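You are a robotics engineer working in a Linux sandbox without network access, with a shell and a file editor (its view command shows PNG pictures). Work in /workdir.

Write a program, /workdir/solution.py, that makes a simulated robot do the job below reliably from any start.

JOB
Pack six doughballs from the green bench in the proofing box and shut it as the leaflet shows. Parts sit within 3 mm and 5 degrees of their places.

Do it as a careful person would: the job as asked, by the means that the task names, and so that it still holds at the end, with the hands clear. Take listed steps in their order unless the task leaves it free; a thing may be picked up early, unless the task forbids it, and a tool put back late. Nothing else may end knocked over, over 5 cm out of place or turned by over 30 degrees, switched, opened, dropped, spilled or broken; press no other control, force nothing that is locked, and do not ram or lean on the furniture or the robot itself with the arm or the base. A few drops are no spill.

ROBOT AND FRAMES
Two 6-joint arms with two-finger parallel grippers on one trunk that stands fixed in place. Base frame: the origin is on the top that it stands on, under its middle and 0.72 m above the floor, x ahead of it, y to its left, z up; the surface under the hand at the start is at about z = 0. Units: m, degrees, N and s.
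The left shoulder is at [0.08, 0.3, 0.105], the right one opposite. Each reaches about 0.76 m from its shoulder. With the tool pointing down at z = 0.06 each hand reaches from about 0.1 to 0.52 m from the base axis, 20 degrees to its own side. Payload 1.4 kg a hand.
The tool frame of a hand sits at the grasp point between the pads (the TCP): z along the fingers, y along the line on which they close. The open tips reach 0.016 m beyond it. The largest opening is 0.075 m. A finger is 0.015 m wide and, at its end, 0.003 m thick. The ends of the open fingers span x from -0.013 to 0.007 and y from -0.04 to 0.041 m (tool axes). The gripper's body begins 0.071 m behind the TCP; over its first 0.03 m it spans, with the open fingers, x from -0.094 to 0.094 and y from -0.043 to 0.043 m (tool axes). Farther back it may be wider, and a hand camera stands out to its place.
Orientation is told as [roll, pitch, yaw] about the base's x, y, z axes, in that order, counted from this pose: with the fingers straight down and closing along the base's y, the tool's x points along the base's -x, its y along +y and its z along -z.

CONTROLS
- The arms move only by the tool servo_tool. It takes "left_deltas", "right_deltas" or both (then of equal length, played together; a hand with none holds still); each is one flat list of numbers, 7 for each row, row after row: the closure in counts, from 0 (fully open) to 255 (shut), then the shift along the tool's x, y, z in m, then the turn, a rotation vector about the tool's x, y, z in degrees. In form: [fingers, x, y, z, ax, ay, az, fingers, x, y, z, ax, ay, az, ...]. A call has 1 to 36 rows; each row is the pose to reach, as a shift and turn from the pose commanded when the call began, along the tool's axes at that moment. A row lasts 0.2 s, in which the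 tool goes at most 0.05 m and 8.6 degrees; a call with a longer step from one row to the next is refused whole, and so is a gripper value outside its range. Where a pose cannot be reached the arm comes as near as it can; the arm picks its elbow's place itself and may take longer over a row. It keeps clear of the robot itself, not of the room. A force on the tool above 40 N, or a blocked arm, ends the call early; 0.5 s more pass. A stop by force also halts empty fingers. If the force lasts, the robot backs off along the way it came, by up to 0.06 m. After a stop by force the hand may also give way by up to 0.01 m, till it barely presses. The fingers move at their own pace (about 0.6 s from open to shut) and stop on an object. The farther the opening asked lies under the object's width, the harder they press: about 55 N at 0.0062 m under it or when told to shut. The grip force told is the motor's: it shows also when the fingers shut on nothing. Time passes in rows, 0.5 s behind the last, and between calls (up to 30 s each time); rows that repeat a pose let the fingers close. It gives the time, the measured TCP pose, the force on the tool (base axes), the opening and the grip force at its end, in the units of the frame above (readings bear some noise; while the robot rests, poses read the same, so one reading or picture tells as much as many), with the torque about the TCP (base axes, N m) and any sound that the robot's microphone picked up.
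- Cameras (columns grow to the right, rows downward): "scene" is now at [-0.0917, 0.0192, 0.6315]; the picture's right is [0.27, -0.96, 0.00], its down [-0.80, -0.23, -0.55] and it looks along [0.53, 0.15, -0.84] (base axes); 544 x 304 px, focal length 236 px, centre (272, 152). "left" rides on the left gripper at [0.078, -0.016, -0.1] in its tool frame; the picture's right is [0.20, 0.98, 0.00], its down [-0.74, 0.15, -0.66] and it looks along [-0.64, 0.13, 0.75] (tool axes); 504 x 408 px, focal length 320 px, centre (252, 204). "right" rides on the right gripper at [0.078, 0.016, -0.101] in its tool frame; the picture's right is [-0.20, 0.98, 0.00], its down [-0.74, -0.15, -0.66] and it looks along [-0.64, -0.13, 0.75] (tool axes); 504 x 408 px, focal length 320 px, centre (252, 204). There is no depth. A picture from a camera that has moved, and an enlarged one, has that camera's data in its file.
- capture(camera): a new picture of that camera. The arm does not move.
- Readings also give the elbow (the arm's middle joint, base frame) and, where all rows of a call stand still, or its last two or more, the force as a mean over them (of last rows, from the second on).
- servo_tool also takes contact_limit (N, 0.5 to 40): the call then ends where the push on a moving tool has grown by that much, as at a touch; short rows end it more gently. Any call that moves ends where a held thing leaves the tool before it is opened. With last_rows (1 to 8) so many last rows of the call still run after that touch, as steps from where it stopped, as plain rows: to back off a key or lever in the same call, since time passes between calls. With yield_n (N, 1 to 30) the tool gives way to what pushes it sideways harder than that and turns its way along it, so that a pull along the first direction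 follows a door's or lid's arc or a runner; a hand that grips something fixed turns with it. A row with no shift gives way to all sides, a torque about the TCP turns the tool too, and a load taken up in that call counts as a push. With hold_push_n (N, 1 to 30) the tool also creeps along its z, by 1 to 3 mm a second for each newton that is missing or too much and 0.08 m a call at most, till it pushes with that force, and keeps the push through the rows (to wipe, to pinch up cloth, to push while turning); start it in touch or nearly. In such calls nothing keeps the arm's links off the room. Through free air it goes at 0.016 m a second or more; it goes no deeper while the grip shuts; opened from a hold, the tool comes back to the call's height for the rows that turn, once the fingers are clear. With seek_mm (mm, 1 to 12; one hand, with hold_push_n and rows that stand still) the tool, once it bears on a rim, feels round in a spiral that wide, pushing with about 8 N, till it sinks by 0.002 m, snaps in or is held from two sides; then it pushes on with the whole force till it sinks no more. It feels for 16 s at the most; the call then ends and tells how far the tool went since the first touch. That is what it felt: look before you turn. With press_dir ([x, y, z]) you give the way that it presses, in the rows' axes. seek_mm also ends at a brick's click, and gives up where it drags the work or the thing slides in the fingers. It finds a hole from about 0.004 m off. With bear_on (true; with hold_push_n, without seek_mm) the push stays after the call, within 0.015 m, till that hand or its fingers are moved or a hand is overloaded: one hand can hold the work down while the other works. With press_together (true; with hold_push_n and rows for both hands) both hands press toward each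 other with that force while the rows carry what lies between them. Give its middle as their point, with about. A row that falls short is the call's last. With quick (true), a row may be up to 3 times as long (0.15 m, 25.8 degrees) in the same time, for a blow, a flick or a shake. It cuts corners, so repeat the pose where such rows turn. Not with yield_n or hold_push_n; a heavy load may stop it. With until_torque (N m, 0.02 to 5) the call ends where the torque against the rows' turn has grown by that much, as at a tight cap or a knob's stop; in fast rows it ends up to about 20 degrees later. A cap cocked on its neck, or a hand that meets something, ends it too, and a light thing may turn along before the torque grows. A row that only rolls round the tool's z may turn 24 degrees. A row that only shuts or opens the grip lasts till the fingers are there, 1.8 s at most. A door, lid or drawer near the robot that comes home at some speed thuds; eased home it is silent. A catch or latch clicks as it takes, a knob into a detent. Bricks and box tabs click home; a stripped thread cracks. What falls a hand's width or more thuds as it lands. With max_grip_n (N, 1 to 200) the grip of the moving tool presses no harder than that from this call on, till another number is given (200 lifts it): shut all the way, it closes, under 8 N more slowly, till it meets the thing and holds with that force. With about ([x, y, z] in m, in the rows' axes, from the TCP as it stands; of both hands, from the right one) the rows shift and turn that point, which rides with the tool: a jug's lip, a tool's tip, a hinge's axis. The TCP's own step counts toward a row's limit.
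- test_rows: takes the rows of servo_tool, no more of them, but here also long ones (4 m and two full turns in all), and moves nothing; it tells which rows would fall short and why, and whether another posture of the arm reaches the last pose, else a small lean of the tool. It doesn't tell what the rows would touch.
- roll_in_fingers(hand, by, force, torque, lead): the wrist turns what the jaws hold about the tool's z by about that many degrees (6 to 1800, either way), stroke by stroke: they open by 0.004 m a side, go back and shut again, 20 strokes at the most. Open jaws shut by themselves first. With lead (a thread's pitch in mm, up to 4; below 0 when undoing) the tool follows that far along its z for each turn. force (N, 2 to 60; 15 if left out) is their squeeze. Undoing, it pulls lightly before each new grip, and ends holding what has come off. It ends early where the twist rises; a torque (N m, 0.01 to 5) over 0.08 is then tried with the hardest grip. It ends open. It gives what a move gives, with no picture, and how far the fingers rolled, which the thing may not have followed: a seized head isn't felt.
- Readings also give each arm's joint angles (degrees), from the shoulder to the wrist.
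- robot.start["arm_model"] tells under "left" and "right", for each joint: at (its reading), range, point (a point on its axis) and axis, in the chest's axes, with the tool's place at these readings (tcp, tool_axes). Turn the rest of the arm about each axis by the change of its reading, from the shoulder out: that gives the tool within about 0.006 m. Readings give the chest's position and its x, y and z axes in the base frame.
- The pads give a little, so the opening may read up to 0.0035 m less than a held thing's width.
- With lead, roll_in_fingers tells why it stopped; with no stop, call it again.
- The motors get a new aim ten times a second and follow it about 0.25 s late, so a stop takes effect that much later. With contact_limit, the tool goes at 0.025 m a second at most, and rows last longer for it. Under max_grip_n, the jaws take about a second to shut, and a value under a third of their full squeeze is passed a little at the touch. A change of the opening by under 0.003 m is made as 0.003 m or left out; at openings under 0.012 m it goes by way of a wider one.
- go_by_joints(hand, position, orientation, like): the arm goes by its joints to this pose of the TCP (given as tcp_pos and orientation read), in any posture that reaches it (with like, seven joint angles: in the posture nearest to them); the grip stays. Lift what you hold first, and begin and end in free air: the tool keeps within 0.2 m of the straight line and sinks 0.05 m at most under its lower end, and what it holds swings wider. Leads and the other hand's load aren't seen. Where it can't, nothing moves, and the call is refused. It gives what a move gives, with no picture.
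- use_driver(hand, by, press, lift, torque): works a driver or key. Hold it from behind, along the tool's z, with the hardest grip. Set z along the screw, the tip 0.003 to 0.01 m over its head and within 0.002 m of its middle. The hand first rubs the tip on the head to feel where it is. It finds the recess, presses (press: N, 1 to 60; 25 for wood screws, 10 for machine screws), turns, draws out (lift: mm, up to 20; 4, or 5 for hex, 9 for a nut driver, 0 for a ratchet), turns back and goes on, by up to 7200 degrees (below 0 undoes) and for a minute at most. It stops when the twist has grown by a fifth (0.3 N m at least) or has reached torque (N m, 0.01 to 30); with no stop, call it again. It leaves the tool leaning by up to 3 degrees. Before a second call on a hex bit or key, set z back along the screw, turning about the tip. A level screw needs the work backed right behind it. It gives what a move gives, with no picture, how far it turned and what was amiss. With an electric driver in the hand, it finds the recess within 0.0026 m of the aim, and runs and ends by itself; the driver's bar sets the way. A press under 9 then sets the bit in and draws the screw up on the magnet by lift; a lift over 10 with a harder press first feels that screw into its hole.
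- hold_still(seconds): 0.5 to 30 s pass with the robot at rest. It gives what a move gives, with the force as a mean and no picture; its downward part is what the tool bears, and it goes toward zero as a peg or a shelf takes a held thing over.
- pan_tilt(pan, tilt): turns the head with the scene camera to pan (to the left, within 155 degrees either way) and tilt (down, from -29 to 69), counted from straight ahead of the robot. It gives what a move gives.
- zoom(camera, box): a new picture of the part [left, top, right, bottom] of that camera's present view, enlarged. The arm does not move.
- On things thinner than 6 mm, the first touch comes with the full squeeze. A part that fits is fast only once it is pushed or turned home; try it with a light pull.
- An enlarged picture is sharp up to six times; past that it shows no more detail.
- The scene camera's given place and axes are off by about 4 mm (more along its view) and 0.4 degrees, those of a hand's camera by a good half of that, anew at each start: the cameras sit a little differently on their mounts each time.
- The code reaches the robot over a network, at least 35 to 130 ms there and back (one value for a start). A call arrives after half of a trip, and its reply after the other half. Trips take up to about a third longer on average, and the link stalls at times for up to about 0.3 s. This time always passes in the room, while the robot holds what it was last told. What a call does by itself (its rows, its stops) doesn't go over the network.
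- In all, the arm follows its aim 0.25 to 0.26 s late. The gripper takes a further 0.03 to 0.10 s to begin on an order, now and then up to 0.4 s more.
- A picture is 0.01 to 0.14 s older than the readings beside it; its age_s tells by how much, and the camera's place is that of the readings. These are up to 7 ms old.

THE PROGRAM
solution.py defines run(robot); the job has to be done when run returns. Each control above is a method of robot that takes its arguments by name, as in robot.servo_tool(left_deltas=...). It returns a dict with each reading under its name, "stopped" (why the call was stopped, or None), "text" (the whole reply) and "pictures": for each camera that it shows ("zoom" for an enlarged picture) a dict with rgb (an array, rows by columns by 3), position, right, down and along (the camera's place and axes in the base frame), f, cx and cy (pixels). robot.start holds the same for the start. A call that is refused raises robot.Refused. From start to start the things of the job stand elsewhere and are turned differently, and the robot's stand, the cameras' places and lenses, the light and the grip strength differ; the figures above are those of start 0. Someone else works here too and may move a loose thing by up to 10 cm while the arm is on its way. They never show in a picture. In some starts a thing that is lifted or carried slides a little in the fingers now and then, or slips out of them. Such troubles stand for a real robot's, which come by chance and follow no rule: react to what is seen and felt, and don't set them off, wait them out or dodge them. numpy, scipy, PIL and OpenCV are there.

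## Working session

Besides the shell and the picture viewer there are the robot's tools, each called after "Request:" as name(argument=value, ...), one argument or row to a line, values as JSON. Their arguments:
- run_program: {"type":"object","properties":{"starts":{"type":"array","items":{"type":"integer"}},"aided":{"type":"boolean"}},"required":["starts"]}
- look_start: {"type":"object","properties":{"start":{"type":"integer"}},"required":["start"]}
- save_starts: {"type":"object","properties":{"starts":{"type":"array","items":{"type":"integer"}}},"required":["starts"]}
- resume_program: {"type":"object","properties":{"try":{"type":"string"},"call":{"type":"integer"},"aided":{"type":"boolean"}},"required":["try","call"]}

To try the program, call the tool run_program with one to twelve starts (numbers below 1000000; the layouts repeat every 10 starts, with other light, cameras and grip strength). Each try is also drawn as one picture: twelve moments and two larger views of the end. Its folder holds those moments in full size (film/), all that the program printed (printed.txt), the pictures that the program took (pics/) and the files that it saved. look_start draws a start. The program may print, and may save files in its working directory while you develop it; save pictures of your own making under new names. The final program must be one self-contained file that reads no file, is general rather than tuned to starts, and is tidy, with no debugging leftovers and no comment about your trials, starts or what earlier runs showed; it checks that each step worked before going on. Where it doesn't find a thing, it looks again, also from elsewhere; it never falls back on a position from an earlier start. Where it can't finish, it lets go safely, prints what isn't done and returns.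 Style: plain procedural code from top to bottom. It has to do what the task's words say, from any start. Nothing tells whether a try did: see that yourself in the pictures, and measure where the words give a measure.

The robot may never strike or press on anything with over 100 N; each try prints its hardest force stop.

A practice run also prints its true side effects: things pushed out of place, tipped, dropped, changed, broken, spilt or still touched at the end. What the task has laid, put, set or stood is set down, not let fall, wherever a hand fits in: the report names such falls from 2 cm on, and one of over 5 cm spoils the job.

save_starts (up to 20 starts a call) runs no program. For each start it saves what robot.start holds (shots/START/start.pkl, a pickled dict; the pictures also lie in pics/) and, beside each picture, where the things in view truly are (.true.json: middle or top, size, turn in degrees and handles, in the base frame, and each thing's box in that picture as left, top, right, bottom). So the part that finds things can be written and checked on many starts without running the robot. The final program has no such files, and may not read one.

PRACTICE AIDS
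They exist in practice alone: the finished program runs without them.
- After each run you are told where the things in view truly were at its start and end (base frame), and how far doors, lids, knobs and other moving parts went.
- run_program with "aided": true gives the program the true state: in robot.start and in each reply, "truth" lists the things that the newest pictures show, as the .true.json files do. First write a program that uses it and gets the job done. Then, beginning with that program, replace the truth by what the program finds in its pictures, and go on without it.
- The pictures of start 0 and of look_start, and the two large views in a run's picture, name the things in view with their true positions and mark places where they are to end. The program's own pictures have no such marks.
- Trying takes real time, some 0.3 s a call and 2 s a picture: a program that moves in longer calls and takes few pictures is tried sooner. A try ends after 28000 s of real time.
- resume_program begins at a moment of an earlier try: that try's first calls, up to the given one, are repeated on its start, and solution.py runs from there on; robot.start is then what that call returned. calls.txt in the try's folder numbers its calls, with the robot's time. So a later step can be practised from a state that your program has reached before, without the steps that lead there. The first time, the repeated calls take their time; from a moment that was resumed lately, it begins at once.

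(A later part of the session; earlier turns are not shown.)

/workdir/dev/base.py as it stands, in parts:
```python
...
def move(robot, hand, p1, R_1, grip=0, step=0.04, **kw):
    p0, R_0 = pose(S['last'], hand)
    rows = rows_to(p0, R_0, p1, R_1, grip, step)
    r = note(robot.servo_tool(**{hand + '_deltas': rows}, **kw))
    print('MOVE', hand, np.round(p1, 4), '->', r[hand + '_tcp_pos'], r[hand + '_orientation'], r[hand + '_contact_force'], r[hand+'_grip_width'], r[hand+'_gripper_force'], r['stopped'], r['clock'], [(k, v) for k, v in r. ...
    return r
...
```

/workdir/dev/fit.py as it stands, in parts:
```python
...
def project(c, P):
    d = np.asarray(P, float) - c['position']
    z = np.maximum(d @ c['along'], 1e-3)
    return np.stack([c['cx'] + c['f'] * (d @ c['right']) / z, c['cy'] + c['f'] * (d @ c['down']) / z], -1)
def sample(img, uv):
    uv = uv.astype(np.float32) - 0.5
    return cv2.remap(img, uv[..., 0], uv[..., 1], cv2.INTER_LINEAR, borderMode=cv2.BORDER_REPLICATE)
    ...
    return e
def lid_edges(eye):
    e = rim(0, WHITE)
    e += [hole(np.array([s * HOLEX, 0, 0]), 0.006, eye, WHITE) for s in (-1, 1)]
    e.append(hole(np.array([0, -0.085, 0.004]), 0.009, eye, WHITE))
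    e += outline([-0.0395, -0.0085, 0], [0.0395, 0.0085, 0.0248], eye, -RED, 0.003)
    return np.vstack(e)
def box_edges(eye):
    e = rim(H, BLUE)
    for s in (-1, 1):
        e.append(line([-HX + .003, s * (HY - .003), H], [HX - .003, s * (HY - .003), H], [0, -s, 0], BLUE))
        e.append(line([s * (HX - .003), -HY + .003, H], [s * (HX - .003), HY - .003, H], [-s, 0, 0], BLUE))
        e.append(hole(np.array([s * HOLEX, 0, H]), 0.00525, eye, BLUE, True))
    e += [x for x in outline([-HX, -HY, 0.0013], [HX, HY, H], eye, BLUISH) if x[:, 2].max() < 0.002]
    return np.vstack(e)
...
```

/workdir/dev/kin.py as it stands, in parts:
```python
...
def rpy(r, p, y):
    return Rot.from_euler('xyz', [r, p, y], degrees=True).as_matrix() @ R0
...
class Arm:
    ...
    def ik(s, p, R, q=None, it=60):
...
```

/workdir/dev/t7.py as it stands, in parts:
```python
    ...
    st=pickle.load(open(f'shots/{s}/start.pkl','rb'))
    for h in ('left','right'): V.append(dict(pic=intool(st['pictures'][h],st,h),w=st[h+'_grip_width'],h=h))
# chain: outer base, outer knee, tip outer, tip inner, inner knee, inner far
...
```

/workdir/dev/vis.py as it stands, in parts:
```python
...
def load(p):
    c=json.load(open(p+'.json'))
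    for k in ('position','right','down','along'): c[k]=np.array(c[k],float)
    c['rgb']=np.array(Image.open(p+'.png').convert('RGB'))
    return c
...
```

Request:
run_program(
  starts=[2],
)

```text
start 2: the program ran to its end; ended at 94 s after 110 calls; force stops 0; side effects: none; picture: runs/007_start2/film.png
truly, at the start (base frame, m): doughball middle [0.209, 0.512, 0.028]; proofing box top [0.387, 0.156, 0.004], turned -90.0 degrees; doughball middle [0.307, 0.624, 0.028]; doughball middle [0.307, 0.398, 0.028]; doughball middle [0.209, 0.624, 0.028]; proofing box middle [0.387, 0.156, 0.045], turned -90.0 degrees; proofing box lid middle [0.377, -0.205, 0.019], turned -77.0 degrees; vent bung middle [0.167, 0.099, 0.029], turned -174.0 degrees; locking peg middle [0.153, 0.228, 0.027], turned -174.0 degrees; locking peg middle [0.16, 0.163, 0.027], turned -174.0 degrees; proofing leaflet middle [0.522, 0.538, 0.133], turned -91.0 degrees; red towel middle [0.299, -0.548, 0.022], its own corners [[0.256, -0.653, 0.026], [0.387, -0.613, 0.003], [0.309, -0.586, 0.06], [0.2, -0.44, 0.003]], 19% lying open; peg block middle [0.16, 0.163, 0.013], turned -174.0 degrees
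truly, at the end (base frame, m): doughball middle [0.209, 0.512, 0.028]; proofing box top [0.387, 0.156, 0.004], turned -90.0 degrees; doughball middle [0.307, 0.624, 0.028]; doughball middle [0.307, 0.51, 0.027]; doughball middle [0.307, 0.398, 0.028]; doughball middle [0.209, 0.399, 0.028]; proofing box middle [0.387, 0.156, 0.045], turned -90.0 degrees; proofing box lid middle [0.377, -0.205, 0.019], turned -77.0 degrees; vent bung middle [0.167, 0.099, 0.029], turned -174.0 degrees; locking peg middle [0.153, 0.228, 0.027], turned -174.0 degrees; locking peg middle [0.16, 0.163, 0.027], turned -174.0 degrees; peg block middle [0.16, 0.163, 0.013], turned -174.0 degrees; red towel middle [0.299, -0.548, 0.022], its own corners [[0.256, -0.653, 0.026], [0.387, -0.613, 0.003], [0.309, -0.586, 0.06], [0.2, -0.44, 0.003]], 19% lying open; proofing leaflet middle [0.522, 0.538, 0.133], turned -91.0 degrees
```

```bash
cd /workdir; cat > dev/t8.py <<'EOF'
import sys; sys.path.insert(0,'dev')
from kin import *
np.set_printoptions(precision=1,suppress=True,linewidth=200,floatmode='fixed')
D=pickle.load(open('runs/007_start2/log.pkl','rb'));arm=Arm(D['start'],'left')
for i,L in enumerate(D['log']):
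    if 19<i<34 or 62<i<90: continue
    s=L['st'];p=np.array(s['left_tcp_pos']);R=rpy(*s['left_orientation']);q=np.array(s['left_joint angles'])[J]
    qc,_=arm.ik(L['p'],L['R'],q);qr,_=arm.ik(p,R,q)
    print(i,L['p']*1000,p*1000,'e',(p-L['p'])*1000,'dq',qr-qc,'F',np.array(s['left_contact_force']))
EOF
python3 dev/t8.py
```

```text
0 [400.0 200.0 160.0] [399.0 200.7 159.5] e [-1.0  0.7 -0.5] dq [-0.0  0.0  0.0  0.3 -0.1 -0.3] F [ 2.2 -1.0  0.5]
1 [530.0 160.0 150.0] [530.2 161.2 152.0] e [0.2 1.2 2.0] dq [-0.2 -0.2 -0.1  0.1 -0.2 -0.2] F [ 2.1 -0.7  0.8]
2 [531.0 160.0 150.0] [531.2 160.8 151.1] e [0.2 0.8 1.1] dq [-0.1 -0.1 -0.1  0.1 -0.2 -0.1] F [-3.7  0.8 -1.2]
3 [532.0 160.0 150.0] [532.2 160.3 150.8] e [0.2 0.3 0.8] dq [-0.1 -0.2  0.2 -0.2 -0.1 -0.1] F [-2.8  1.2 -1.2]
4 [533.0 160.0 150.0] [532.7 160.0 151.1] e [-0.3  0.0  1.1] dq [-0.0 -0.4  0.5 -0.4 -0.1 -0.0] F [-3.7  0.9 -2.2]
5 [534.0 160.0 150.0] [535.2 159.7 150.6] e [ 1.2 -0.3  0.6] dq [-0.0  0.0 -0.1 -0.3 -0.1 -0.0] F [-5.2  1.6 -3.5]
6 [533.0 160.0 150.0] [533.6 159.4 149.1] e [ 0.6 -0.6 -0.9] dq [ 0.0  0.2 -0.0 -0.1 -0.1  0.0] F [-0.4  0.1 -0.9]
7 [532.0 160.0 150.0] [532.1 160.0 148.8] e [ 0.1  0.0 -1.2] dq [-0.0  0.2 -0.1  0.1 -0.1 -0.0] F [ 3.8 -0.8  1.8]
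8 [531.0 160.0 150.0] [530.6 160.8 148.3] e [-0.4  0.8 -1.7] dq [-0.1  0.2 -0.1  0.3 -0.2 -0.1] F [-0.7  0.3 -0.8]
9 [530.0 160.0 150.0] [530.4 160.7 149.0] e [ 0.4  0.7 -1.0] dq [-0.1  0.4 -0.5  0.4 -0.2 -0.1] F [ 3.9 -1.1  1.8]
10 [529.0 160.0 150.0] [528.9 160.5 148.5] e [-0.1  0.5 -1.5] dq [-0.1  0.3 -0.3  0.4 -0.2 -0.2] F [ 4.5 -1.0  1.9]
11 [528.0 160.0 150.0] [527.2 160.5 148.6] e [-0.8  0.5 -1.4] dq [-0.1  0.3 -0.3  0.5 -0.2 -0.2] F [ 5.7 -1.2  1.5]
12 [527.0 160.0 150.0] [526.0 160.8 148.4] e [-1.0  0.8 -1.6] dq [-0.1  0.3 -0.3  0.6 -0.2 -0.2] F [ 3.0 -1.7  0.7]
13 [526.0 160.0 150.0] [524.8 160.7 148.7] e [-1.2  0.7 -1.3] dq [-0.1  0.2 -0.1  0.4 -0.3 -0.3] F [ 3.2 -1.0  0.9]
14 [527.0 160.0 150.0] [525.0 160.6 148.4] e [-2.0  0.6 -1.6] dq [-0.1 -0.1  0.3  0.2 -0.2 -0.2] F [-1.2  0.8 -0.6]
15 [528.0 160.0 150.0] [526.4 160.6 149.7] e [-1.6  0.6 -0.3] dq [-0.1 -0.1  0.2  0.2 -0.2 -0.1] F [-3.2  1.5 -1.8]
16 [529.0 160.0 150.0] [527.6 160.1 150.1] e [-1.4  0.1  0.1] dq [-0.0 -0.3  0.4 -0.0 -0.2 -0.2] F [-3.1  1.4 -1.7]
17 [530.0 160.0 150.0] [530.6 159.6 150.7] e [ 0.6 -0.4  0.7] dq [-0.0 -0.0 -0.1 -0.1 -0.2 -0.1] F [-3.8  0.8 -2.5]
18 [530.0 161.0 150.0] [530.2 161.0 149.9] e [ 0.2  0.0 -0.1] dq [-0.0  0.0 -0.0 -0.0 -0.1 -0.0] F [ 2.8 -0.5  1.1]
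19 [530.0 162.0 150.0] [530.6 161.5 149.8] e [ 0.6 -0.5 -0.2] dq [ 0.0  0.2 -0.3  0.1 -0.0  0.1] F [ 0.7 -0.9  1.2]
34 [530.0 160.0 151.0] [531.2 159.5 151.1] e [ 1.2 -0.5  0.1] dq [-0.0  0.3 -0.4  0.0 -0.1  0.1] F [ 3.0 -1.6  1.0]
35 [530.0 160.0 152.0] [531.0 159.6 151.2] e [ 1.0 -0.4 -0.8] dq [-0.0  0.3 -0.2 -0.0 -0.1  0.1] F [-0.5 -1.0 -0.5]
36 [530.0 160.0 153.0] [531.1 158.9 152.8] e [ 1.1 -1.1 -0.2] dq [ 0.0  0.1 -0.1 -0.2 -0.1  0.1] F [-1.1 -0.5 -0.6]
37 [530.0 160.0 154.0] [530.8 159.2 153.4] e [ 0.8 -0.8 -0.6] dq [ 0.0 -0.0  0.2 -0.4 -0.1  0.2] F [-1.1  1.2 -1.3]
38 [530.0 160.0 153.0] [530.8 159.2 153.4] e [ 0.8 -0.8  0.4] dq [ 0.0  0.1 -0.1 -0.1 -0.1  0.2] F [-1.1 -0.1 -0.7]
39 [530.0 160.0 152.0] [531.0 159.7 153.1] e [ 1.0 -0.3  1.1] dq [-0.1  0.3 -0.6  0.3 -0.1  0.1] F [-1.3 -0.8  0.4]
40 [530.0 160.0 151.0] [531.0 159.4 153.0] e [ 1.0 -0.6  2.0] dq [-0.0  0.3 -1.0  0.5 -0.1  0.2] F [-2.0  0.4 -2.0]
41 [530.0 160.0 150.0] [529.8 160.1 150.0] e [-0.2  0.1  0.0] dq [-0.1  0.3 -0.6  0.6 -0.1  0.1] F [ 3.2 -0.9  1.6]
42 [530.0 160.0 149.0] [529.6 160.0 148.3] e [-0.4  0.0 -0.7] dq [-0.0  0.4 -0.5  0.6 -0.1  0.1] F [ 2.9 -1.7  2.0]
43 [530.0 160.0 148.0] [529.3 160.1 146.5] e [-0.7  0.1 -1.5] dq [-0.0  0.5 -0.6  0.7 -0.1  0.1] F [ 3.5 -1.1  0.8]
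44 [530.0 160.0 147.0] [529.0 160.2 145.2] e [-1.0  0.2 -1.8] dq [-0.0  0.4 -0.3  0.6 -0.1  0.1] F [ 2.8 -2.2  1.2]
45 [530.0 160.0 146.0] [529.0 160.2 144.6] e [-1.0  0.2 -1.4] dq [-0.0  0.2 -0.2  0.5 -0.1  0.1] F [ 4.0 -2.2  1.5]
46 [530.0 160.0 147.0] [529.0 160.3 144.6] e [-1.0  0.3 -2.4] dq [-0.1  0.3 -0.1  0.4 -0.1  0.1] F [ 3.7 -1.5  1.2]
47 [530.0 160.0 148.0] [529.1 160.3 144.9] e [-0.9  0.3 -3.1] dq [-0.1  0.2  0.3  0.0 -0.1  0.1] F [ 0.3 -0.5 -0.9]
48 [530.0 160.0 149.0] [530.5 159.9 148.6] e [ 0.5 -0.1 -0.4] dq [-0.1  0.1 -0.1 -0.0 -0.1  0.1] F [-1.6  1.3 -1.3]
49 [530.0 160.0 150.0] [530.4 159.4 149.8] e [ 0.4 -0.6 -0.2] dq [ 0.0  0.0  0.0 -0.2 -0.1  0.2] F [-1.8  1.2 -1.3]
50 [530.0 160.0 170.0] [529.9 160.4 171.7] e [-0.1  0.4  1.7] dq [-0.1 -0.3  0.2 -0.2 -0.1  0.1] F [-4.6 -0.1 -2.4]
51 [530.0 160.0 170.0] [530.8 159.8 171.7] e [ 0.8 -0.2  1.7] dq [-0.1 -0.0 -0.3 -0.0 -0.1  0.1] F [-3.4  1.0 -2.0]
52 [530.0 160.0 160.0] [528.9 160.4 159.1] e [-1.1  0.4 -0.9] dq [-0.1  0.2 -0.3  0.6 -0.1  0.1] F [ 3.3 -0.6  1.4]
53 [530.0 160.0 150.0] [529.3 160.3 148.9] e [-0.7  0.3 -1.1] dq [-0.1  0.3 -0.4  0.6 -0.1  0.1] F [ 3.7 -0.9  0.9]
54 [530.0 160.0 140.0] [528.7 160.2 138.0] e [-1.3  0.2 -2.0] dq [-0.0  0.3 -0.1  0.5 -0.1  0.1] F [ 3.8 -1.2  1.6]
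55 [400.0 200.0 160.0] [401.7 198.6 161.2] e [ 1.7 -1.4  1.2] dq [ 0.2  0.2 -0.4 -0.1  0.1  0.2] F [ 2.3 -0.7  2.0]
56 [280.0 160.0 150.0] [280.5 158.2 150.7] e [ 0.5 -1.8  0.7] dq [ 0.2  0.2 -0.3 -0.0 -0.2 -0.0] F [ 1.9 -1.0  1.7]
57 [281.0 160.0 150.0] [280.9 158.7 150.6] e [-0.1 -1.3  0.6] dq [ 0.1  0.0 -0.1 -0.0 -0.2  0.0] F [ 0.3 -0.2 -0.6]
58 [282.0 160.0 150.0] [281.7 158.7 150.5] e [-0.3 -1.3  0.5] dq [ 0.2  0.1 -0.2  0.1 -0.1  0.1] F [-2.2  0.9 -0.5]
59 [283.0 160.0 150.0] [283.1 158.8 151.5] e [ 0.1 -1.2  1.5] dq [ 0.1  0.1 -0.4  0.2 -0.1  0.3] F [-2.2 -0.1 -0.9]
60 [284.0 160.0 150.0] [283.5 159.3 150.7] e [-0.5 -0.7  0.7] dq [ 0.1  0.1 -0.2  0.2 -0.1  0.4] F [-1.3 -0.1 -0.7]
61 [283.0 160.0 150.0] [283.5 159.3 150.7] e [ 0.5 -0.7  0.7] dq [-0.1  0.2 -0.4  0.2 -0.1  0.2] F [-1.5 -0.4 -0.6]
62 [282.0 160.0 150.0] [282.3 158.9 150.0] e [ 0.3 -1.1  0.0] dq [ 0.1  0.3 -0.3  0.1 -0.1  0.2] F [ 1.1 -0.8  1.4]
90 [280.0 160.0 152.0] [280.5 158.8 151.7] e [ 0.5 -1.2 -0.3] dq [ 0.1  0.2 -0.1 -0.1  0.0  0.4] F [-1.2  0.4 -2.0]
91 [280.0 160.0 153.0] [280.0 158.8 152.1] e [ 0.0 -1.2 -0.9] dq [ 0.2  0.1  0.1 -0.2  0.0  0.4] F [-1.2  0.4 -1.2]
92 [280.0 160.0 154.0] [280.8 159.1 153.5] e [ 0.8 -0.9 -0.5] dq [ 0.0  0.1  0.0 -0.3  0.0  0.3] F [-1.5  0.6 -1.8]
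93 [280.0 160.0 153.0] [280.9 159.1 153.6] e [ 0.9 -0.9  0.6] dq [ 0.0  0.2 -0.3 -0.0  0.0  0.3] F [-1.8  0.2 -0.4]
94 [280.0 160.0 152.0] [280.9 159.6 153.1] e [ 0.9 -0.4  1.1] dq [-0.1  0.2 -0.4  0.2 -0.0  0.2] F [-0.4 -0.1  0.4]
95 [280.0 160.0 151.0] [280.0 159.7 151.7] e [ 0.0 -0.3  0.7] dq [ 0.0  0.2 -0.4  0.4  0.0  0.2] F [ 1.1 -1.1  1.6]
96 [280.0 160.0 150.0] [279.2 160.1 150.5] e [-0.8  0.1  0.5] dq [ 0.0  0.2 -0.4  0.5 -0.0  0.2] F [ 1.0 -0.7  1.1]
97 [280.0 160.0 149.0] [279.6 160.6 149.3] e [-0.4  0.6  0.3] dq [-0.0  0.3 -0.3  0.5  0.1  0.3] F [ 0.9 -1.1  0.8]
98 [280.0 160.0 148.0] [279.8 160.1 148.5] e [-0.2  0.1  0.5] dq [-0.0  0.3 -0.4  0.5 -0.0  0.2] F [0.5 0.2 0.2]
99 [280.0 160.0 147.0] [279.8 160.6 147.3] e [-0.2  0.6  0.3] dq [-0.1  0.3 -0.4  0.5  0.1  0.2] F [ 1.0 -1.5  0.8]
100 [280.0 160.0 146.0] [279.9 160.0 146.4] e [-0.1  0.0  0.4] dq [ 0.0  0.4 -0.5  0.5  0.1  0.2] F [-0.5  0.2  0.8]
101 [280.0 160.0 147.0] [280.1 160.3 146.6] e [ 0.1  0.3 -0.4] dq [-0.1  0.4 -0.3  0.3  0.1  0.3] F [-0.5 -0.5 -0.9]
102 [280.0 160.0 148.0] [280.3 159.5 147.7] e [ 0.3 -0.5 -0.3] dq [ 0.0  0.3 -0.2  0.1  0.0  0.1] F [-1.3  0.5 -1.2]
103 [280.0 160.0 149.0] [280.2 159.5 148.0] e [ 0.2 -0.5 -1.0] dq [ 0.1  0.2  0.1 -0.1  0.0  0.2] F [ 0.5 -0.8 -1.2]
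104 [280.0 160.0 150.0] [281.0 159.2 149.6] e [ 1.0 -0.8 -0.4] dq [ 0.0  0.3 -0.1 -0.1  0.1  0.2] F [-0.8  1.0 -0.7]
105 [280.0 160.0 170.0] [279.9 160.0 169.5] e [-0.1  0.0 -0.5] dq [-0.0 -0.1  0.2 -0.2 -0.0  0.2] F [-1.6  0.9 -1.5]
106 [280.0 160.0 170.0] [280.0 159.9 169.6] e [ 0.0 -0.1 -0.4] dq [-0.0 -0.1  0.2 -0.2 -0.0  0.2] F [-1.2  0.6 -1.7]
107 [280.0 160.0 160.0] [278.4 160.6 160.6] e [-1.6  0.6  0.6] dq [ 0.1  0.1 -0.3  0.7  0.0  0.1] F [ 1.0 -0.2  1.4]
108 [280.0 160.0 150.0] [279.8 160.9 150.3] e [-0.2  0.9  0.3] dq [-0.2  0.3 -0.4  0.6  0.0  0.1] F [ 0.7 -0.7  0.6]
109 [280.0 160.0 140.0] [279.6 160.3 139.8] e [-0.4  0.3 -0.2] dq [ 0.0  0.3 -0.2  0.4  0.0  0.1] F [ 2.1 -1.0  0.8]
```

```bash
cd /workdir; cat > dev/t9.py <<'EOF'
import sys; sys.path.insert(0,'dev')
from fit import *
import pickle, json
np.set_printoptions(precision=2,suppress=True,linewidth=200)
C={}
for s in range(20):
    st=pickle.load(open(f'shots/{s}/start.pkl','rb'));c=st['pictures']['scene']
    T=json.load(open(f'shots/{s}/pics/000_scene.true.json'))['things']
    def col(P): return sample(cv2.GaussianBlur(c['rgb'].astype(np.float32),(0,0),.7),project(c,np.array([P]))[None])[0,0]
    t={x['name']:x for x in T if 'centre' in x}
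    b=np.array(t['proofing box']['centre']);l=np.array(t['proofing box lid']['centre']);pb=np.array(t['peg block']['centre']);vb=np.array(t['vent bung']['centre'])
    d=dict(dough=col([0.209,0.624,0.035]),boxfloor=col(b+[0.02,0,-0.04]),boxwall=col(b+[-0.115,-0.09,0.01]),boxfar=col(b+[0.112,-0.05,0.01]),lid=col(l+[0,0.07,-0.006]),bench=col([0.15,-0.1,0]),peg=col(pb+[0,0,0.028]),bung=col(vb+[0,0,0.008]),block=col((pb+vb)/2*[1,1,0]+[0,0,0.026]),flour=col([0.15,0.57,0]),arm=col([0.13,0.3,0.22]))
    for k,v in d.items(): C.setdefault(k,[]).append(v)
for k,v in C.items():
    v=np.array(v);ch=np.log(v[:,[0,2]]/v[:,1:2]); w=np.array(C['lid']); cw=ch-np.log(w[:,[0,2]]/w[:,1:2])
    print('%9s'%k,v.min(0).round(),v.max(0).round(),'log r/g,b/g',ch.min(0),ch.max(0),' vs lid',cw.min(0),cw.max(0))
EOF
python3 dev/t9.py
```

```text
    dough [191. 177. 157.] [225. 221. 214.] log r/g,b/g [-0.02 -0.18] [ 0.11 -0.02]  vs lid [ 0.04 -0.16] [ 0.09 -0.08]
 boxfloor [100. 117. 141.] [136. 165. 205.] log r/g,b/g [-0.24  0.11] [-0.07  0.27]  vs lid [-0.17  0.14] [-0.12  0.2 ]
  boxwall [ 73.  88. 107.] [ 96. 122. 154.] log r/g,b/g [-0.27  0.09] [-0.13  0.27]  vs lid [-0.2   0.12] [-0.15  0.19]
   boxfar [ 67.  83. 101.] [ 88. 115. 150.] log r/g,b/g [-0.27  0.15] [-0.14  0.31]  vs lid [-0.23  0.17] [-0.15  0.23]
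      lid [173. 178. 182.] [212. 220. 232.] log r/g,b/g [-0.09 -0.03] [0.05 0.11]  vs lid [0. 0.] [0. 0.]
    bench [ 81. 104.  86.] [106. 141. 132.] log r/g,b/g [-0.35 -0.19] [-0.19 -0.02]  vs lid [-0.26 -0.17] [-0.22 -0.11]
      peg [164. 100.  48.] [234. 163.  92.] log r/g,b/g [ 0.32 -0.91] [ 0.5  -0.48]  vs lid [ 0.38 -0.89] [ 0.47 -0.54]
     bung [150.  55.  60.] [202.  84.  94.] log r/g,b/g [ 0.78 -0.05] [1.1  0.15]  vs lid [ 0.83 -0.03] [1.05 0.08]
    block [124.  93.  68.] [169. 140. 111.] log r/g,b/g [ 0.16 -0.38] [ 0.33 -0.19]  vs lid [ 0.22 -0.36] [ 0.31 -0.27]
    flour [118. 125. 119.] [183. 190. 186.] log r/g,b/g [-0.12 -0.14] [0.06 0.03]  vs lid [-0.05 -0.11] [ 0.01 -0.05]
      arm [166. 169. 160.] [205. 211. 221.] log r/g,b/g [-0.07 -0.05] [0.04 0.1 ]  vs lid [-0.02 -0.03] [0.03 0.01]
```

```bash
mkdir -p /workdir/src && cd /workdir && cat > src/a_core.py <<'EOF'
"""Pack six doughballs into the proofing box, then fit its lid, two pegs and the vent bung.

Poses are 4 x 4 matrices in the base frame. One Kalman filter holds the errors of the cameras and
of the arms' readings, and the poses of box and lid. It is fed by fitting the edges of known
shapes to the pictures.
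"""
import cv2
import numpy as np
from scipy.spatial.transform import Rotation

# Sizes of the parts (m). The x of box and lid runs through their tabs, the y along the long side.
HALF_X, HALF_Y, RIM, WALL, FLOOR = 0.115, 0.15, 0.09, 0.003, 0.004
TAB_X, TAB_Y, HOLE_X = 0.149, 0.03, 0.133
LID_THICK, LIP, HANDLE = 0.004, 0.009, np.array([0.04, 0.009, 0.025])
VENT, VENT_RADIUS = np.array([0.0, -0.085, 0.004]), 0.009
BALL, BALL_Z, BALLS = np.array([0.040, 0.031, 0.029]), 0.028, 6
BLOCK_TOP = 0.026
# Head radius, head height, shank radius, shank length. The origin lies under the head.
PLUGS = {"peg": (0.0115, 0.018, 0.005, 0.017), "bung": (0.014, 0.014, 0.0087, 0.009)}

# The gripper: its widest opening and a finger's outline as the hand camera sees it.
OPEN = 0.075
FINGER = np.array([[0.0059, 0.0212, -0.0444], [0.006, 0.0072, -0.0112], [0.0059, 0.0025, 0.0159],
                   [0.005, 0.0, 0.016], [-0.0061, 0.0, 0.0151], [-0.0295, 0.0005, -0.0111]])
HANDS = ("left", "right")
JOINTS = [0, 1, 3, 4, 5, 6]

# Colour mixes that are high inside a thing and low beside it.
BLUE, BLUISH, WHITE = (0, 0, 1), (-0.5, -1, 1.5), (0.4, 0.2, 0.4)
NOT_RED, NOT_GREEN, CREAM, REDDISH = (-1, 0, 0), (0, -1, 0), (1.5, -0.5, -0.6), (1, -0.5, -0.5)

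# Where each unknown sits in the filter's state. Camera errors and poses take six numbers; an arm
# takes six joint offsets, a shift and the sag of three joints.
SLOT = {"scene": slice(0, 6), "left": slice(6, 12), "right": slice(12, 18), "box": slice(18, 24),
        "lid": slice(24, 30), "left arm": slice(30, 42), "right arm": slice(42, 54)}

S = {}  # the robot, its latest readings and all that has been found out so far


class Trouble(Exception):
    """A step did not go as planned."""


# ---------------------------------------------------------------- geometry

def frame(position=(0, 0, 0), turn=(0, 0, 0)):
    """A pose from a position and a rotation vector in radians."""
    pose = np.eye(4)
    pose[:3, :3] = cv2.Rodrigues(np.array(turn, float))[0]
    pose[:3, 3] = position
    return pose


def turn_of(pose):
    return Rotation.from_matrix(pose[:3, :3]).as_rotvec()


def level(position, yaw):
    return frame(position, (0, 0, np.radians(yaw)))


def yaw_of(pose):
    return np.degrees(np.arctan2(pose[1, 0], pose[0, 0]))


def tilt_of(pose):
    return np.degrees(np.arccos(np.clip(pose[2, 2], -1, 1)))


def inverse(pose):
    return np.linalg.inv(pose)


def carry(pose, points):
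    return np.asarray(points, float) @ pose[:3, :3].T + pose[:3, 3]


def shifted(pose, shift):
    return frame(shift) @ pose


def raised(pose, height):
    return shifted(pose, (0, 0, height))


def nudged(pose, step):
    """The pose after a shift and a turn about its own origin, both in base axes."""
    moved = frame(turn=step[3:]) @ pose
    moved[:3, 3] = pose[:3, 3] + step[:3]
    return moved


def step_between(start, end):
    return np.r_[end[:3, 3] - start[:3, 3], turn_of(end @ inverse(start))]


def distance(start, end):
    return np.linalg.norm(end[:3, 3] - start[:3, 3])


def hand_pose(position, yaw=0.0, lean=0.0, roll=0.0):
    """Fingers down, leaning ahead by lean and to the left by roll, then turned by yaw."""
    pose = frame(position)
    pose[:3, :3] = Rotation.from_euler("xyz", [roll, -lean, yaw], degrees=True).as_matrix()
    return pose @ np.diag([-1.0, 1.0, -1.0, 1.0])


def spread(shift, degrees):
    """Covariance of a pose from its standard deviations along and about x, y and z."""
    return np.diag(np.r_[np.ones(3) * shift, np.radians(np.ones(3) * degrees)] ** 2)


# ---------------------------------------------------------------- the arms

def load_arm(start, hand):
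    model, chest = start["arm_model"][hand], np.array(start["chest position"])
    axes = np.array(model["axis"])[JOINTS]
    tool = frame(np.array(model["tcp"]) + chest)
    tool[:3, :3] = Rotation.from_matrix(np.array(model["tool_axes"]).T).as_matrix()
    limits = np.array(model["range"])[JOINTS] + [3, -3]
    limits[2, 0] = 32  # short of the stretched elbow
    S[hand] = dict(home=np.array(model["at"])[JOINTS], limits=limits, tool=tool, opening=OPEN,
                   points=np.array(model["point"])[JOINTS] + chest,
                   axes=axes / np.linalg.norm(axes, axis=1)[:, None])
    arm = S[hand]
    arm["home levers"] = levers(tool, arm["points"], arm["axes"])
    arm["home swing"] = np.cross(arm["axes"], tool[:3, 3] - arm["points"]).T


def chain(hand, angles):
    """The tool's pose at these joint angles, and a point and the direction of each axis."""
    arm, pose, points, axes = S[hand], np.eye(4), [], []
    for point, axis, angle in zip(arm["points"], arm["axes"], np.radians(angles - arm["home"])):
        points.append(pose[:3, :3] @ point + pose[:3, 3])
        axes.append(pose[:3, :3] @ axis)
        joint = frame(turn=axis * angle)
        joint[:3, 3] = point - joint[:3, :3] @ point
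        pose = pose @ joint
    return pose @ arm["tool"], np.array(points), np.array(axes)


def levers(tool, points, axes):
    """The lever of the hand's weight about shoulder, elbow and wrist."""
    arms = tool[:3, 3] - 0.17 * tool[:3, 2] - points[1:4]
    return axes[1:4, 1] * arms[:, 0] - axes[1:4, 0] * arms[:, 1]


def true_chain(hand, angles, state=None):
    """Like chain, but with the joint offsets and the sag that the readings don't show."""
    arm = S[hand]
    errors = (S["state"] if state is None else state)[SLOT[hand + " arm"]]
    offsets = errors[:6].copy()
    offsets[1:4] += errors[9:] * (levers(*chain(hand, angles)) - arm["home levers"])
    tool, points, axes = chain(hand, angles + np.degrees(offsets))
    shift = errors[6:9] - arm["home swing"] @ errors[:6]
    return shifted(tool, shift), points + shift, axes


def solve(hand, pose, guess=None, model=true_chain, limited=True):
    """Joint angles that bring the tool to this pose, or None where it is out of reach."""
    arm = S[hand]
    if guess is None:
        ahead = pose[:3, 3] - 0.1 * pose[:3, 2] - arm["points"][0]
        bearing = np.degrees(np.arctan2(ahead[1], ahead[0]))
        guess = np.array([bearing * arm["axes"][0, 2], 15, 90, 60, 90, 0])
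    angles = np.array(guess, float)
    for _ in range(20):
        tool, points, axes = model(hand, angles)
        miss = step_between(tool, pose) * [1, 1, 1, 0.2, 0.2, 0.2]
        if np.linalg.norm(miss) < 2e-5:
            inside = (angles >= arm["limits"][:, 0]) & (angles <= arm["limits"][:, 1])
            return angles if inside.all() or not limited else None
        slope = np.vstack([np.cross(axes, tool[:3, 3] - points).T, 0.2 * axes.T])
        step = np.degrees(slope.T @ np.linalg.solve(slope @ slope.T + 1e-5 * np.eye(6), miss))
        angles += step * min(1.0, 30 / np.abs(step).max())
    return None


def within_reach(hand, pose, most=45):
    """The pose, with the fingers leaning away from the shoulder as little as the arm needs."""
    ahead = pose[:3, 3] - S[hand]["points"][0]
    axis = np.array([ahead[1], -ahead[0], 0]) / np.hypot(ahead[0], ahead[1])
    for lean in range(0, most + 1, 5):
        leaning = nudged(pose, np.r_[0, 0, 0, axis * np.radians(lean)])
        if solve(hand, leaning) is not None:
            return leaning
    return None


def take_readings(reply):
    S["reply"] = reply
    for hand in HANDS:
        roll, pitch, yaw = reply[hand + "_orientation"]
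        read = hand_pose(reply[hand + "_tcp_pos"], yaw, -pitch, roll)
        rounded = np.array(reply[hand + "_joint angles"])[JOINTS]
        exact = solve(hand, read, rounded, chain, limited=False)
        S[hand].update(angles=rounded if exact is None else exact,
                       width=reply[hand + "_grip_width"])
    return reply


def tool_of(hand):
    return true_chain(hand, S[hand]["angles"])[0]


# ---------------------------------------------------------------- moving

def servo(hand, steps, **options):
    """Play these poses, told from the tool's present one, with the opening last asked for."""
    closure = round(255 * (1 - S[hand]["opening"] / OPEN))
    rows = [float(x) for step in steps for x in (closure, *step[:3, 3], *np.degrees(turn_of(step)))]
    return take_readings(S["robot"].servo_tool(**{hand + "_deltas": rows}, **options))


def follow(hand, path, speed):
    """Run along a path of joint angles, easing in and out."""
    path = np.array(path)
    poses = [chain(hand, angles)[0] for angles in path]
    steps = [step_between(a, b) for a, b in zip(poses, poses[1:])]
    rows = np.cumsum([0] + [max(np.linalg.norm(step[:3]) / (0.2 * speed), 1e-6,
                                np.degrees(np.linalg.norm(step[3:])) / 6.5) for step in steps])
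    count = int(np.ceil(1.25 * rows[-1]))
    phase = np.arange(1, count + 1) / count
    marks = rows[-1] * (phase - 0.25 * np.sin(2 * np.pi * phase) / (2 * np.pi))
    poses = [chain(hand, np.array([np.interp(mark, rows, joint) for joint in path.T]))[0]
             for mark in marks]
    origin = chain(hand, path[0])[0]
    while poses:
        steps = [inverse(origin) @ pose for pose in poses[:36]]
        steps = steps[:next((i for i, step in enumerate(steps)
                             if np.linalg.norm(turn_of(step)) > 2.0), len(steps))]
        reply = servo(hand, steps)
        if reply["stopped"]:
            raise Trouble("the %s hand was stopped: %s" % (hand, reply["stopped"]))
        origin, poses = poses[len(steps) - 1], poses[len(steps):]


def straight_path(hand, angles, goal):
    """Joint angles along the straight line from these angles to the goal, or None."""
    start = true_chain(hand, angles)[0]
    step = step_between(start, goal)
    count = int(max(np.linalg.norm(step[:3]) / 0.015, np.linalg.norm(step[3:]) / 0.1)) + 1
    path = []
    for i in range(1, count + 1):
        angles = solve(hand, nudged(start, step * i / count), angles, limited=False)
        if angles is None:
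            return None
        path.append(angles)
    slack = np.abs(np.clip(path, *S[hand]["limits"].T) - path).max(0)
    return path if (slack <= [2, 2, 10, 2, 2, 2]).all() else None


def go(hand, *goals, speed=0.2, swing=()):
    """Move through the goals: by the joints to those numbered in swing, else in a straight line."""
    path = [S[hand]["angles"]]
    for i, goal in enumerate(goals):
        if goal is None:
            leg = None
        elif i in swing:
            end = solve(hand, goal)
            leg = None if end is None else list(np.linspace(path[-1], end, 16)[1:])
        else:
            leg = straight_path(hand, path[-1], goal)
        if leg is None:
            raise Trouble("a place is out of the %s hand's reach" % hand)
        path += leg
    follow(hand, path, speed)


def settle(hand, goal, tolerance=0.0008, speed=0.06, tries=4):
    """Go to the goal and make up for what the soft joints leave over."""
    for _ in range(tries):
        go(hand, goal, speed=speed)
        if distance(tool_of(hand), goal) < tolerance:
            break


def travel(hand, goal, height, speed=0.2):
    """Go up to this height, swing over to above the goal and come down to it."""
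    here = tool_of(hand)
    goals = [within_reach(hand, raised(goal, max(0, height - goal[2, 3]))), goal]
    if here[2, 3] < height - 0.01:
        goals.insert(0, within_reach(hand, raised(here, height - here[2, 3])))
    go(hand, *goals, speed=speed, swing=[len(goals) - 2])


def grip(hand, opening, force=200):
    """Open or shut the fingers where they are and tell how wide they then stand."""
    S[hand]["opening"] = float(np.clip(opening, 0, OPEN))
    servo(hand, [np.eye(4)] * 3, max_grip_n=force)
    return S[hand]["width"]


# ---------------------------------------------------------------- keeping clear

def gripper_parts(width):
    """Corner points of the gripper's convex parts, in the tool's frame."""
    parts = []
    for side in (-1, 1):
        tiers = [[(x, side * (width / 2 + y), z) for x in (near, far) for y in (0, thick)]
                 for near, far, thick, z in ((0.006, -0.006, 0.003, 0.016),
                                             (0.006, -0.03, 0.0072, -0.011),
                                             (0.008, -0.06, 0.023, -0.046),
                                             (0.012, -0.085, 0.026, -0.066))]
        parts += [np.array(a + b) for a, b in zip(tiers, tiers[1:])]
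    reach = max(0.045, width / 2 + 0.03)
    parts.append(np.array([(x, y, z) for x in (0.012, -0.094) for y in (-reach, reach)
                           for z in (-0.064, -0.09)]))
    return parts


def camera_block(hand):
    middle = np.array([0.081, -0.016 if hand == "left" else 0.016, -0.104])
    ways = np.array([(x, y, z) for x in (-1, 0, 1) for y in (-1, 0, 1) for z in (-1, 0, 1)
                     if (x, y, z) != (0, 0, 0)], float)
    return middle + 0.021 * ways / np.linalg.norm(ways, axis=1)[:, None]


def gripper_points(hand, width):
    """Points all over the gripper and its camera, in the tool's frame."""
    shares = np.linspace(0, 1, 7)[:, None, None, None]
    points = [(shares * part[:, None] + (1 - shares) * part[None]).reshape(-1, 3)
              for part in gripper_parts(width)]
    return np.unique(np.vstack(points + [camera_block(hand)]).round(4), axis=0)


def block(pose, low, high):
    """A cuboid to keep clear of."""
    low, high = np.array(low, float), np.array(high, float)
    return "block", pose @ frame((low + high) / 2), (high - low) / 2


def box_solids():
    box, solids = pose_of("box"), []
    for s in (-1, 1):
        solids += [
            block(box @ frame((s * (HALF_X - WALL / 2), 0, 0)), (-0.002, -HALF_Y, 0),
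                  (0.002, HALF_Y, RIM)),
            block(box @ frame((0, s * (HALF_Y - WALL / 2), 0)), (-HALF_X, -0.002, 0),
                  (HALF_X, 0.002, RIM)),
            block(box @ frame((s * HOLE_X, 0, RIM)), (-0.017, -TAB_Y, -0.016), (0.017, TAB_Y, 0))]
    return solids


def robot_solids():
    """The arms' feet and the mast of the head."""
    feet = [block(frame(S[hand]["points"][0] * [1, 1, 0]), (-0.045, -0.045, 0),
                  (0.055, 0.045, 0.14)) for hand in HANDS]
    return feet + [block(np.eye(4), (-0.045, -0.045, 0), (0.045, 0.045, 0.6))]


def ball_solids(balls):
    return [("ball", ball, BALL) for ball in balls]


def clearance(points, solids):
    """The least distance from these points to the solids."""
    least = 1.0
    for kind, pose, half in solids:
        local = np.abs(carry(inverse(pose), points))
        if kind == "ball":
            size = np.linalg.norm(local / half, axis=1) + 1e-9
            gaps = (size - 1) * size / (np.linalg.norm(local / half ** 2, axis=1) + 1e-9)
        else:
            beyond = local - half
            gaps = np.linalg.norm(np.maximum(beyond, 0), axis=1) + np.minimum(beyond.max(1), 0)
        least = min(least, gaps.min())
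    return least


def best_option(options, usable):
    """Of (cost, option) pairs, the cheapest option that is usable."""
    for _, option in sorted(options, key=lambda pair: pair[0])[:250]:
        if usable(option):
            return option
    return None


EOF
cat > src/b_see.py <<'EOF'
# ---------------------------------------------------------------- pictures

def start_filter():
    arm = np.r_[np.radians([1, 1.5, 2, 2.5, 2, 2]), [0.004] * 3, np.radians([1, 2, 2])] ** 2
    S["state"], S["doubt"] = np.zeros(54), np.zeros((54, 54))
    S["doubt"][SLOT["scene"], SLOT["scene"]] = spread([0.003, 0.003, 0.005], 0.4)
    for hand in HANDS:
        S["state"][SLOT[hand + " arm"]][9:] = np.radians([1, 4, 5])
        S["doubt"][SLOT[hand], SLOT[hand]] = spread(0.0022, 0.25)
        S["doubt"][SLOT[hand + " arm"], SLOT[hand + " arm"]] = np.diag(arm)


def pose_of(thing, state=None):
    numbers = (S["state"] if state is None else state)[SLOT[thing]]
    return frame(numbers[:3], numbers[3:])


def suppose(thing, pose, doubt):
    """Forget where the box or the lid was and take it to be about here."""
    slot = SLOT[thing]
    S["state"][slot] = np.r_[pose[:3, 3], turn_of(pose)]
    S["doubt"][slot, :] = S["doubt"][:, slot] = 0
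    S["doubt"][slot, slot] = doubt


def as_shot(camera, picture):
    """A picture with the posture of the arms at its time."""
    told = frame(picture["position"])
    axes = np.array([picture["right"], picture["down"], picture["along"]]).T
    told[:3, :3] = Rotation.from_matrix(axes).as_matrix()
    if camera in HANDS:
        told = inverse(chain(camera, S[camera]["angles"])[0]) @ told
    shot = dict(camera=camera, told=told, f=picture["f"], centre=(picture["cx"], picture["cy"]),
                rgb=cv2.GaussianBlur(np.asarray(picture["rgb"], np.float32), (0, 0), 0.7),
                arms={hand: (S[hand]["angles"], S[hand]["width"]) for hand in HANDS})
    S["last " + camera] = shot
    return shot


def camera_pose(shot, state=None):
    camera = shot["camera"]
    pose = shot["told"] @ pose_of(camera, state)
    return true_chain(camera, shot["arms"][camera][0], state)[0] @ pose if camera in HANDS else pose


def project(shot, points, camera=None):
    local = carry(inverse(camera_pose(shot) if camera is None else camera), points)
    return shot["f"] * local[..., :2] / np.maximum(local[..., 2:], 0.005) + shot["centre"]


def sample(image, pixels, outside=0.0):
    pixels = np.clip(pixels, -9, 9999).astype(np.float32) - 0.5
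    return cv2.remap(image, pixels[..., 0], pixels[..., 1], cv2.INTER_LINEAR,
                     borderMode=cv2.BORDER_CONSTANT, borderValue=outside)


def look(camera, at=None, margin=0.02):
    """Take a picture; with points to look at, an enlarged one that just holds them."""
    if at is not None:
        whole = dict(S["whole " + camera], arms={hand: (S[hand]["angles"], 0) for hand in HANDS})
        size = np.array(whole["rgb"].shape[1::-1])
        pixels = np.clip(project(whole, at), 0, size)
        pad = whole["f"] * margin / np.linalg.norm(np.mean(at, 0) - camera_pose(whole)[:3, 3])
        half = size / 2 * np.clip(((np.ptp(pixels, axis=0) + 2 * pad) / size).max(), 1 / 6, 1)
        middle = np.clip((pixels.min(0) + pixels.max(0)) / 2, half, size - half)
        box = [int(round(x)) for x in (*(middle - half), *(middle + half))]
        if half[0] < 0.45 * size[0]:
            return as_shot(camera, S["robot"].zoom(camera=camera, box=box)["pictures"]["zoom"])
    shot = as_shot(camera, S["robot"].capture(camera=camera)["pictures"][camera])
    S["whole " + camera] = shot
    return shot


def free_view(shot, hidden=(), margin=0.003):
    """1 where the picture shows the bench and what is on it; 0 on the arms and the hidden hulls."""
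    mask, camera = np.ones(shot["rgb"].shape[:2], np.uint8), camera_pose(shot)
    hulls = [(hull, margin) for hull in hidden]
    for hand, (angles, width) in shot["arms"].items():
        if shot["camera"] in ("scene", hand):
            tool, points, _ = true_chain(hand, angles)
            pad = 0.0007 if shot["camera"] == hand else 0.012
            hulls += [(carry(tool, part), pad) for part in gripper_parts(width)]
        if shot["camera"] == "scene":
            hulls += [(points[i:i + 2], 0.05) for i in range(3)]
            hulls.append((np.vstack([points[3], carry(tool, [(-0.044, 0, -0.09)])]), 0.048))
            stalk = np.vstack([camera_block(hand), (-0.02, 0, -0.13)])
            hulls.append((carry(tool, stalk), 0.006))
    for points, pad in hulls:
        depth = np.maximum(carry(inverse(camera), points)[:, 2], 0.03).mean()
        outline = np.clip(project(shot, points, camera) - 0.5, -3000, 3000).round().astype(np.int32)
        outline = cv2.convexHull(outline)
        cv2.fillConvexPoly(mask, outline, 0)
        cv2.polylines(mask, [outline], True, 0, int(2 * pad * shot["f"] / depth) + 2)
    return mask.astype(np.float32)


def colours(shot):
    """Masks of the colours that matter, after taking out the camera's cast by the bench's green."""
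    rgb = shot["rgb"] + 4
    red, blue = np.log(rgb[..., 0] / rgb[..., 1]), np.log(rgb[..., 2] / rgb[..., 1])
    bench = (np.abs(red + 0.25) < 0.14) & (np.abs(blue + 0.12) < 0.14) & (rgb[..., 1] > 70)
    key = "cast " + shot["camera"]
    if bench.mean() > 0.1 and shot["f"] == S["whole " + shot["camera"]]["f"]:
        S[key] = np.median(red[bench]) + 0.235, np.median(blue[bench]) + 0.135
    red, blue = red - S.get(key, (0, 0))[0], blue - S.get(key, (0, 0))[1]
    light = rgb[..., 1]
    return dict(
        blue=(blue - red > 0.19) & (blue > 0.07),
        white=(np.abs(red) < 0.08) & (np.abs(blue) < 0.09) & (light > 130),
        dough=(red > 0.005) & (red < 0.17) & (red - blue > 0.09) & (blue > -0.36) & (light > 115),
        peg=(red > 0.27) & (red < 0.68) & (blue < -0.45) & (rgb[..., 0] > 110),
        bung=(red > 0.62) & (blue > -0.25) & (rgb[..., 0] > 80))


def plan_view(shot, mask, height, free, cell):
    """A mask laid on a level plane: 1 where it is set, -1 where not, 0 where it can't be seen."""
    grid = np.stack(np.meshgrid(np.arange(-0.05, 0.7, cell), np.arange(-0.6, 0.85, cell), [height],
                                indexing="ij"), -1)[:, :, 0]
    return sample((2 * mask.astype(np.float32) - 1) * free, project(shot, grid)), grid


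def peaks(score, least, radius, most):
    """Cells of the highest scores that lie at least radius cells apart."""
    score, found = score.copy(), []
    while len(found) < most and score.max() > least:
        row, column = np.unravel_index(score.argmax(), score.shape)
        found.append((row, column))
        cv2.circle(score, (int(column), int(row)), int(radius), -9.0, -1)
    return found


def spots(shot, colour, height, radius, free, least=0.4):
    """Places at this height where a patch of the colour, about this wide, shows."""
    view, grid = plan_view(shot, colours(shot)[colour], height, free, radius / 5)
    rings = np.hypot(*np.mgrid[-10:11, -10:11])
    disc, around = (rings <= 4.5).astype(np.float32), (rings >= 8) & (rings <= 10)
    score = cv2.filter2D(view, -1, disc / disc.sum())
    score = np.where(score > least, score - 0.5 * cv2.filter2D(
        np.maximum(view, 0), -1, np.float32(around / around.sum())), -1).astype(np.float32)
    return [grid[cell] for cell in peaks(score, 0.1, 10, 14)]


def rectangles(view, grid, cell):
    """Likely level poses of a shape the size of the box in a plan view."""
    reach = int(0.215 / cell)
    x, y = np.mgrid[-reach:reach + 1, -reach:reach + 1] * cell
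    yaws, scores = np.arange(-88, 90, 4), []
    for yaw in np.radians(yaws):
        beyond = np.maximum(np.abs(x * np.cos(yaw) + y * np.sin(yaw)) - HALF_X,
                            np.abs(y * np.cos(yaw) - x * np.sin(yaw)) - HALF_Y)
        inside, border = beyond < 0, (beyond > 0) & (beyond < 0.025)
        edge = inside & (beyond > -0.025)
        kernel = inside / inside.sum() + edge / edge.sum() - border / border.sum()
        scores.append(cv2.filter2D(view, -1, np.float32(kernel), borderType=cv2.BORDER_CONSTANT))
    scores = np.array(scores)
    return [level(grid[at], yaws[scores[:, at[0], at[1]].argmax()])
            for at in peaks(scores.max(0), 0.9, 0.05 / cell, 3)]


# ---------------------------------------------------------------- shapes as edges
# An edge point is 12 numbers: its place, the way along the edge, the way out, and a colour mix.

def line(start, end, out, mix, gap=0.004):
    start, end = np.array(start, float), np.array(end, float)
    length = np.linalg.norm(end - start)
    shares = np.linspace(0.1, 0.9, 6) if length < 6 * gap else \
        np.linspace(0.003 / length, 1 - 0.003 / length, int(length / gap))
    rest = np.r_[(end - start) / length, out, mix]
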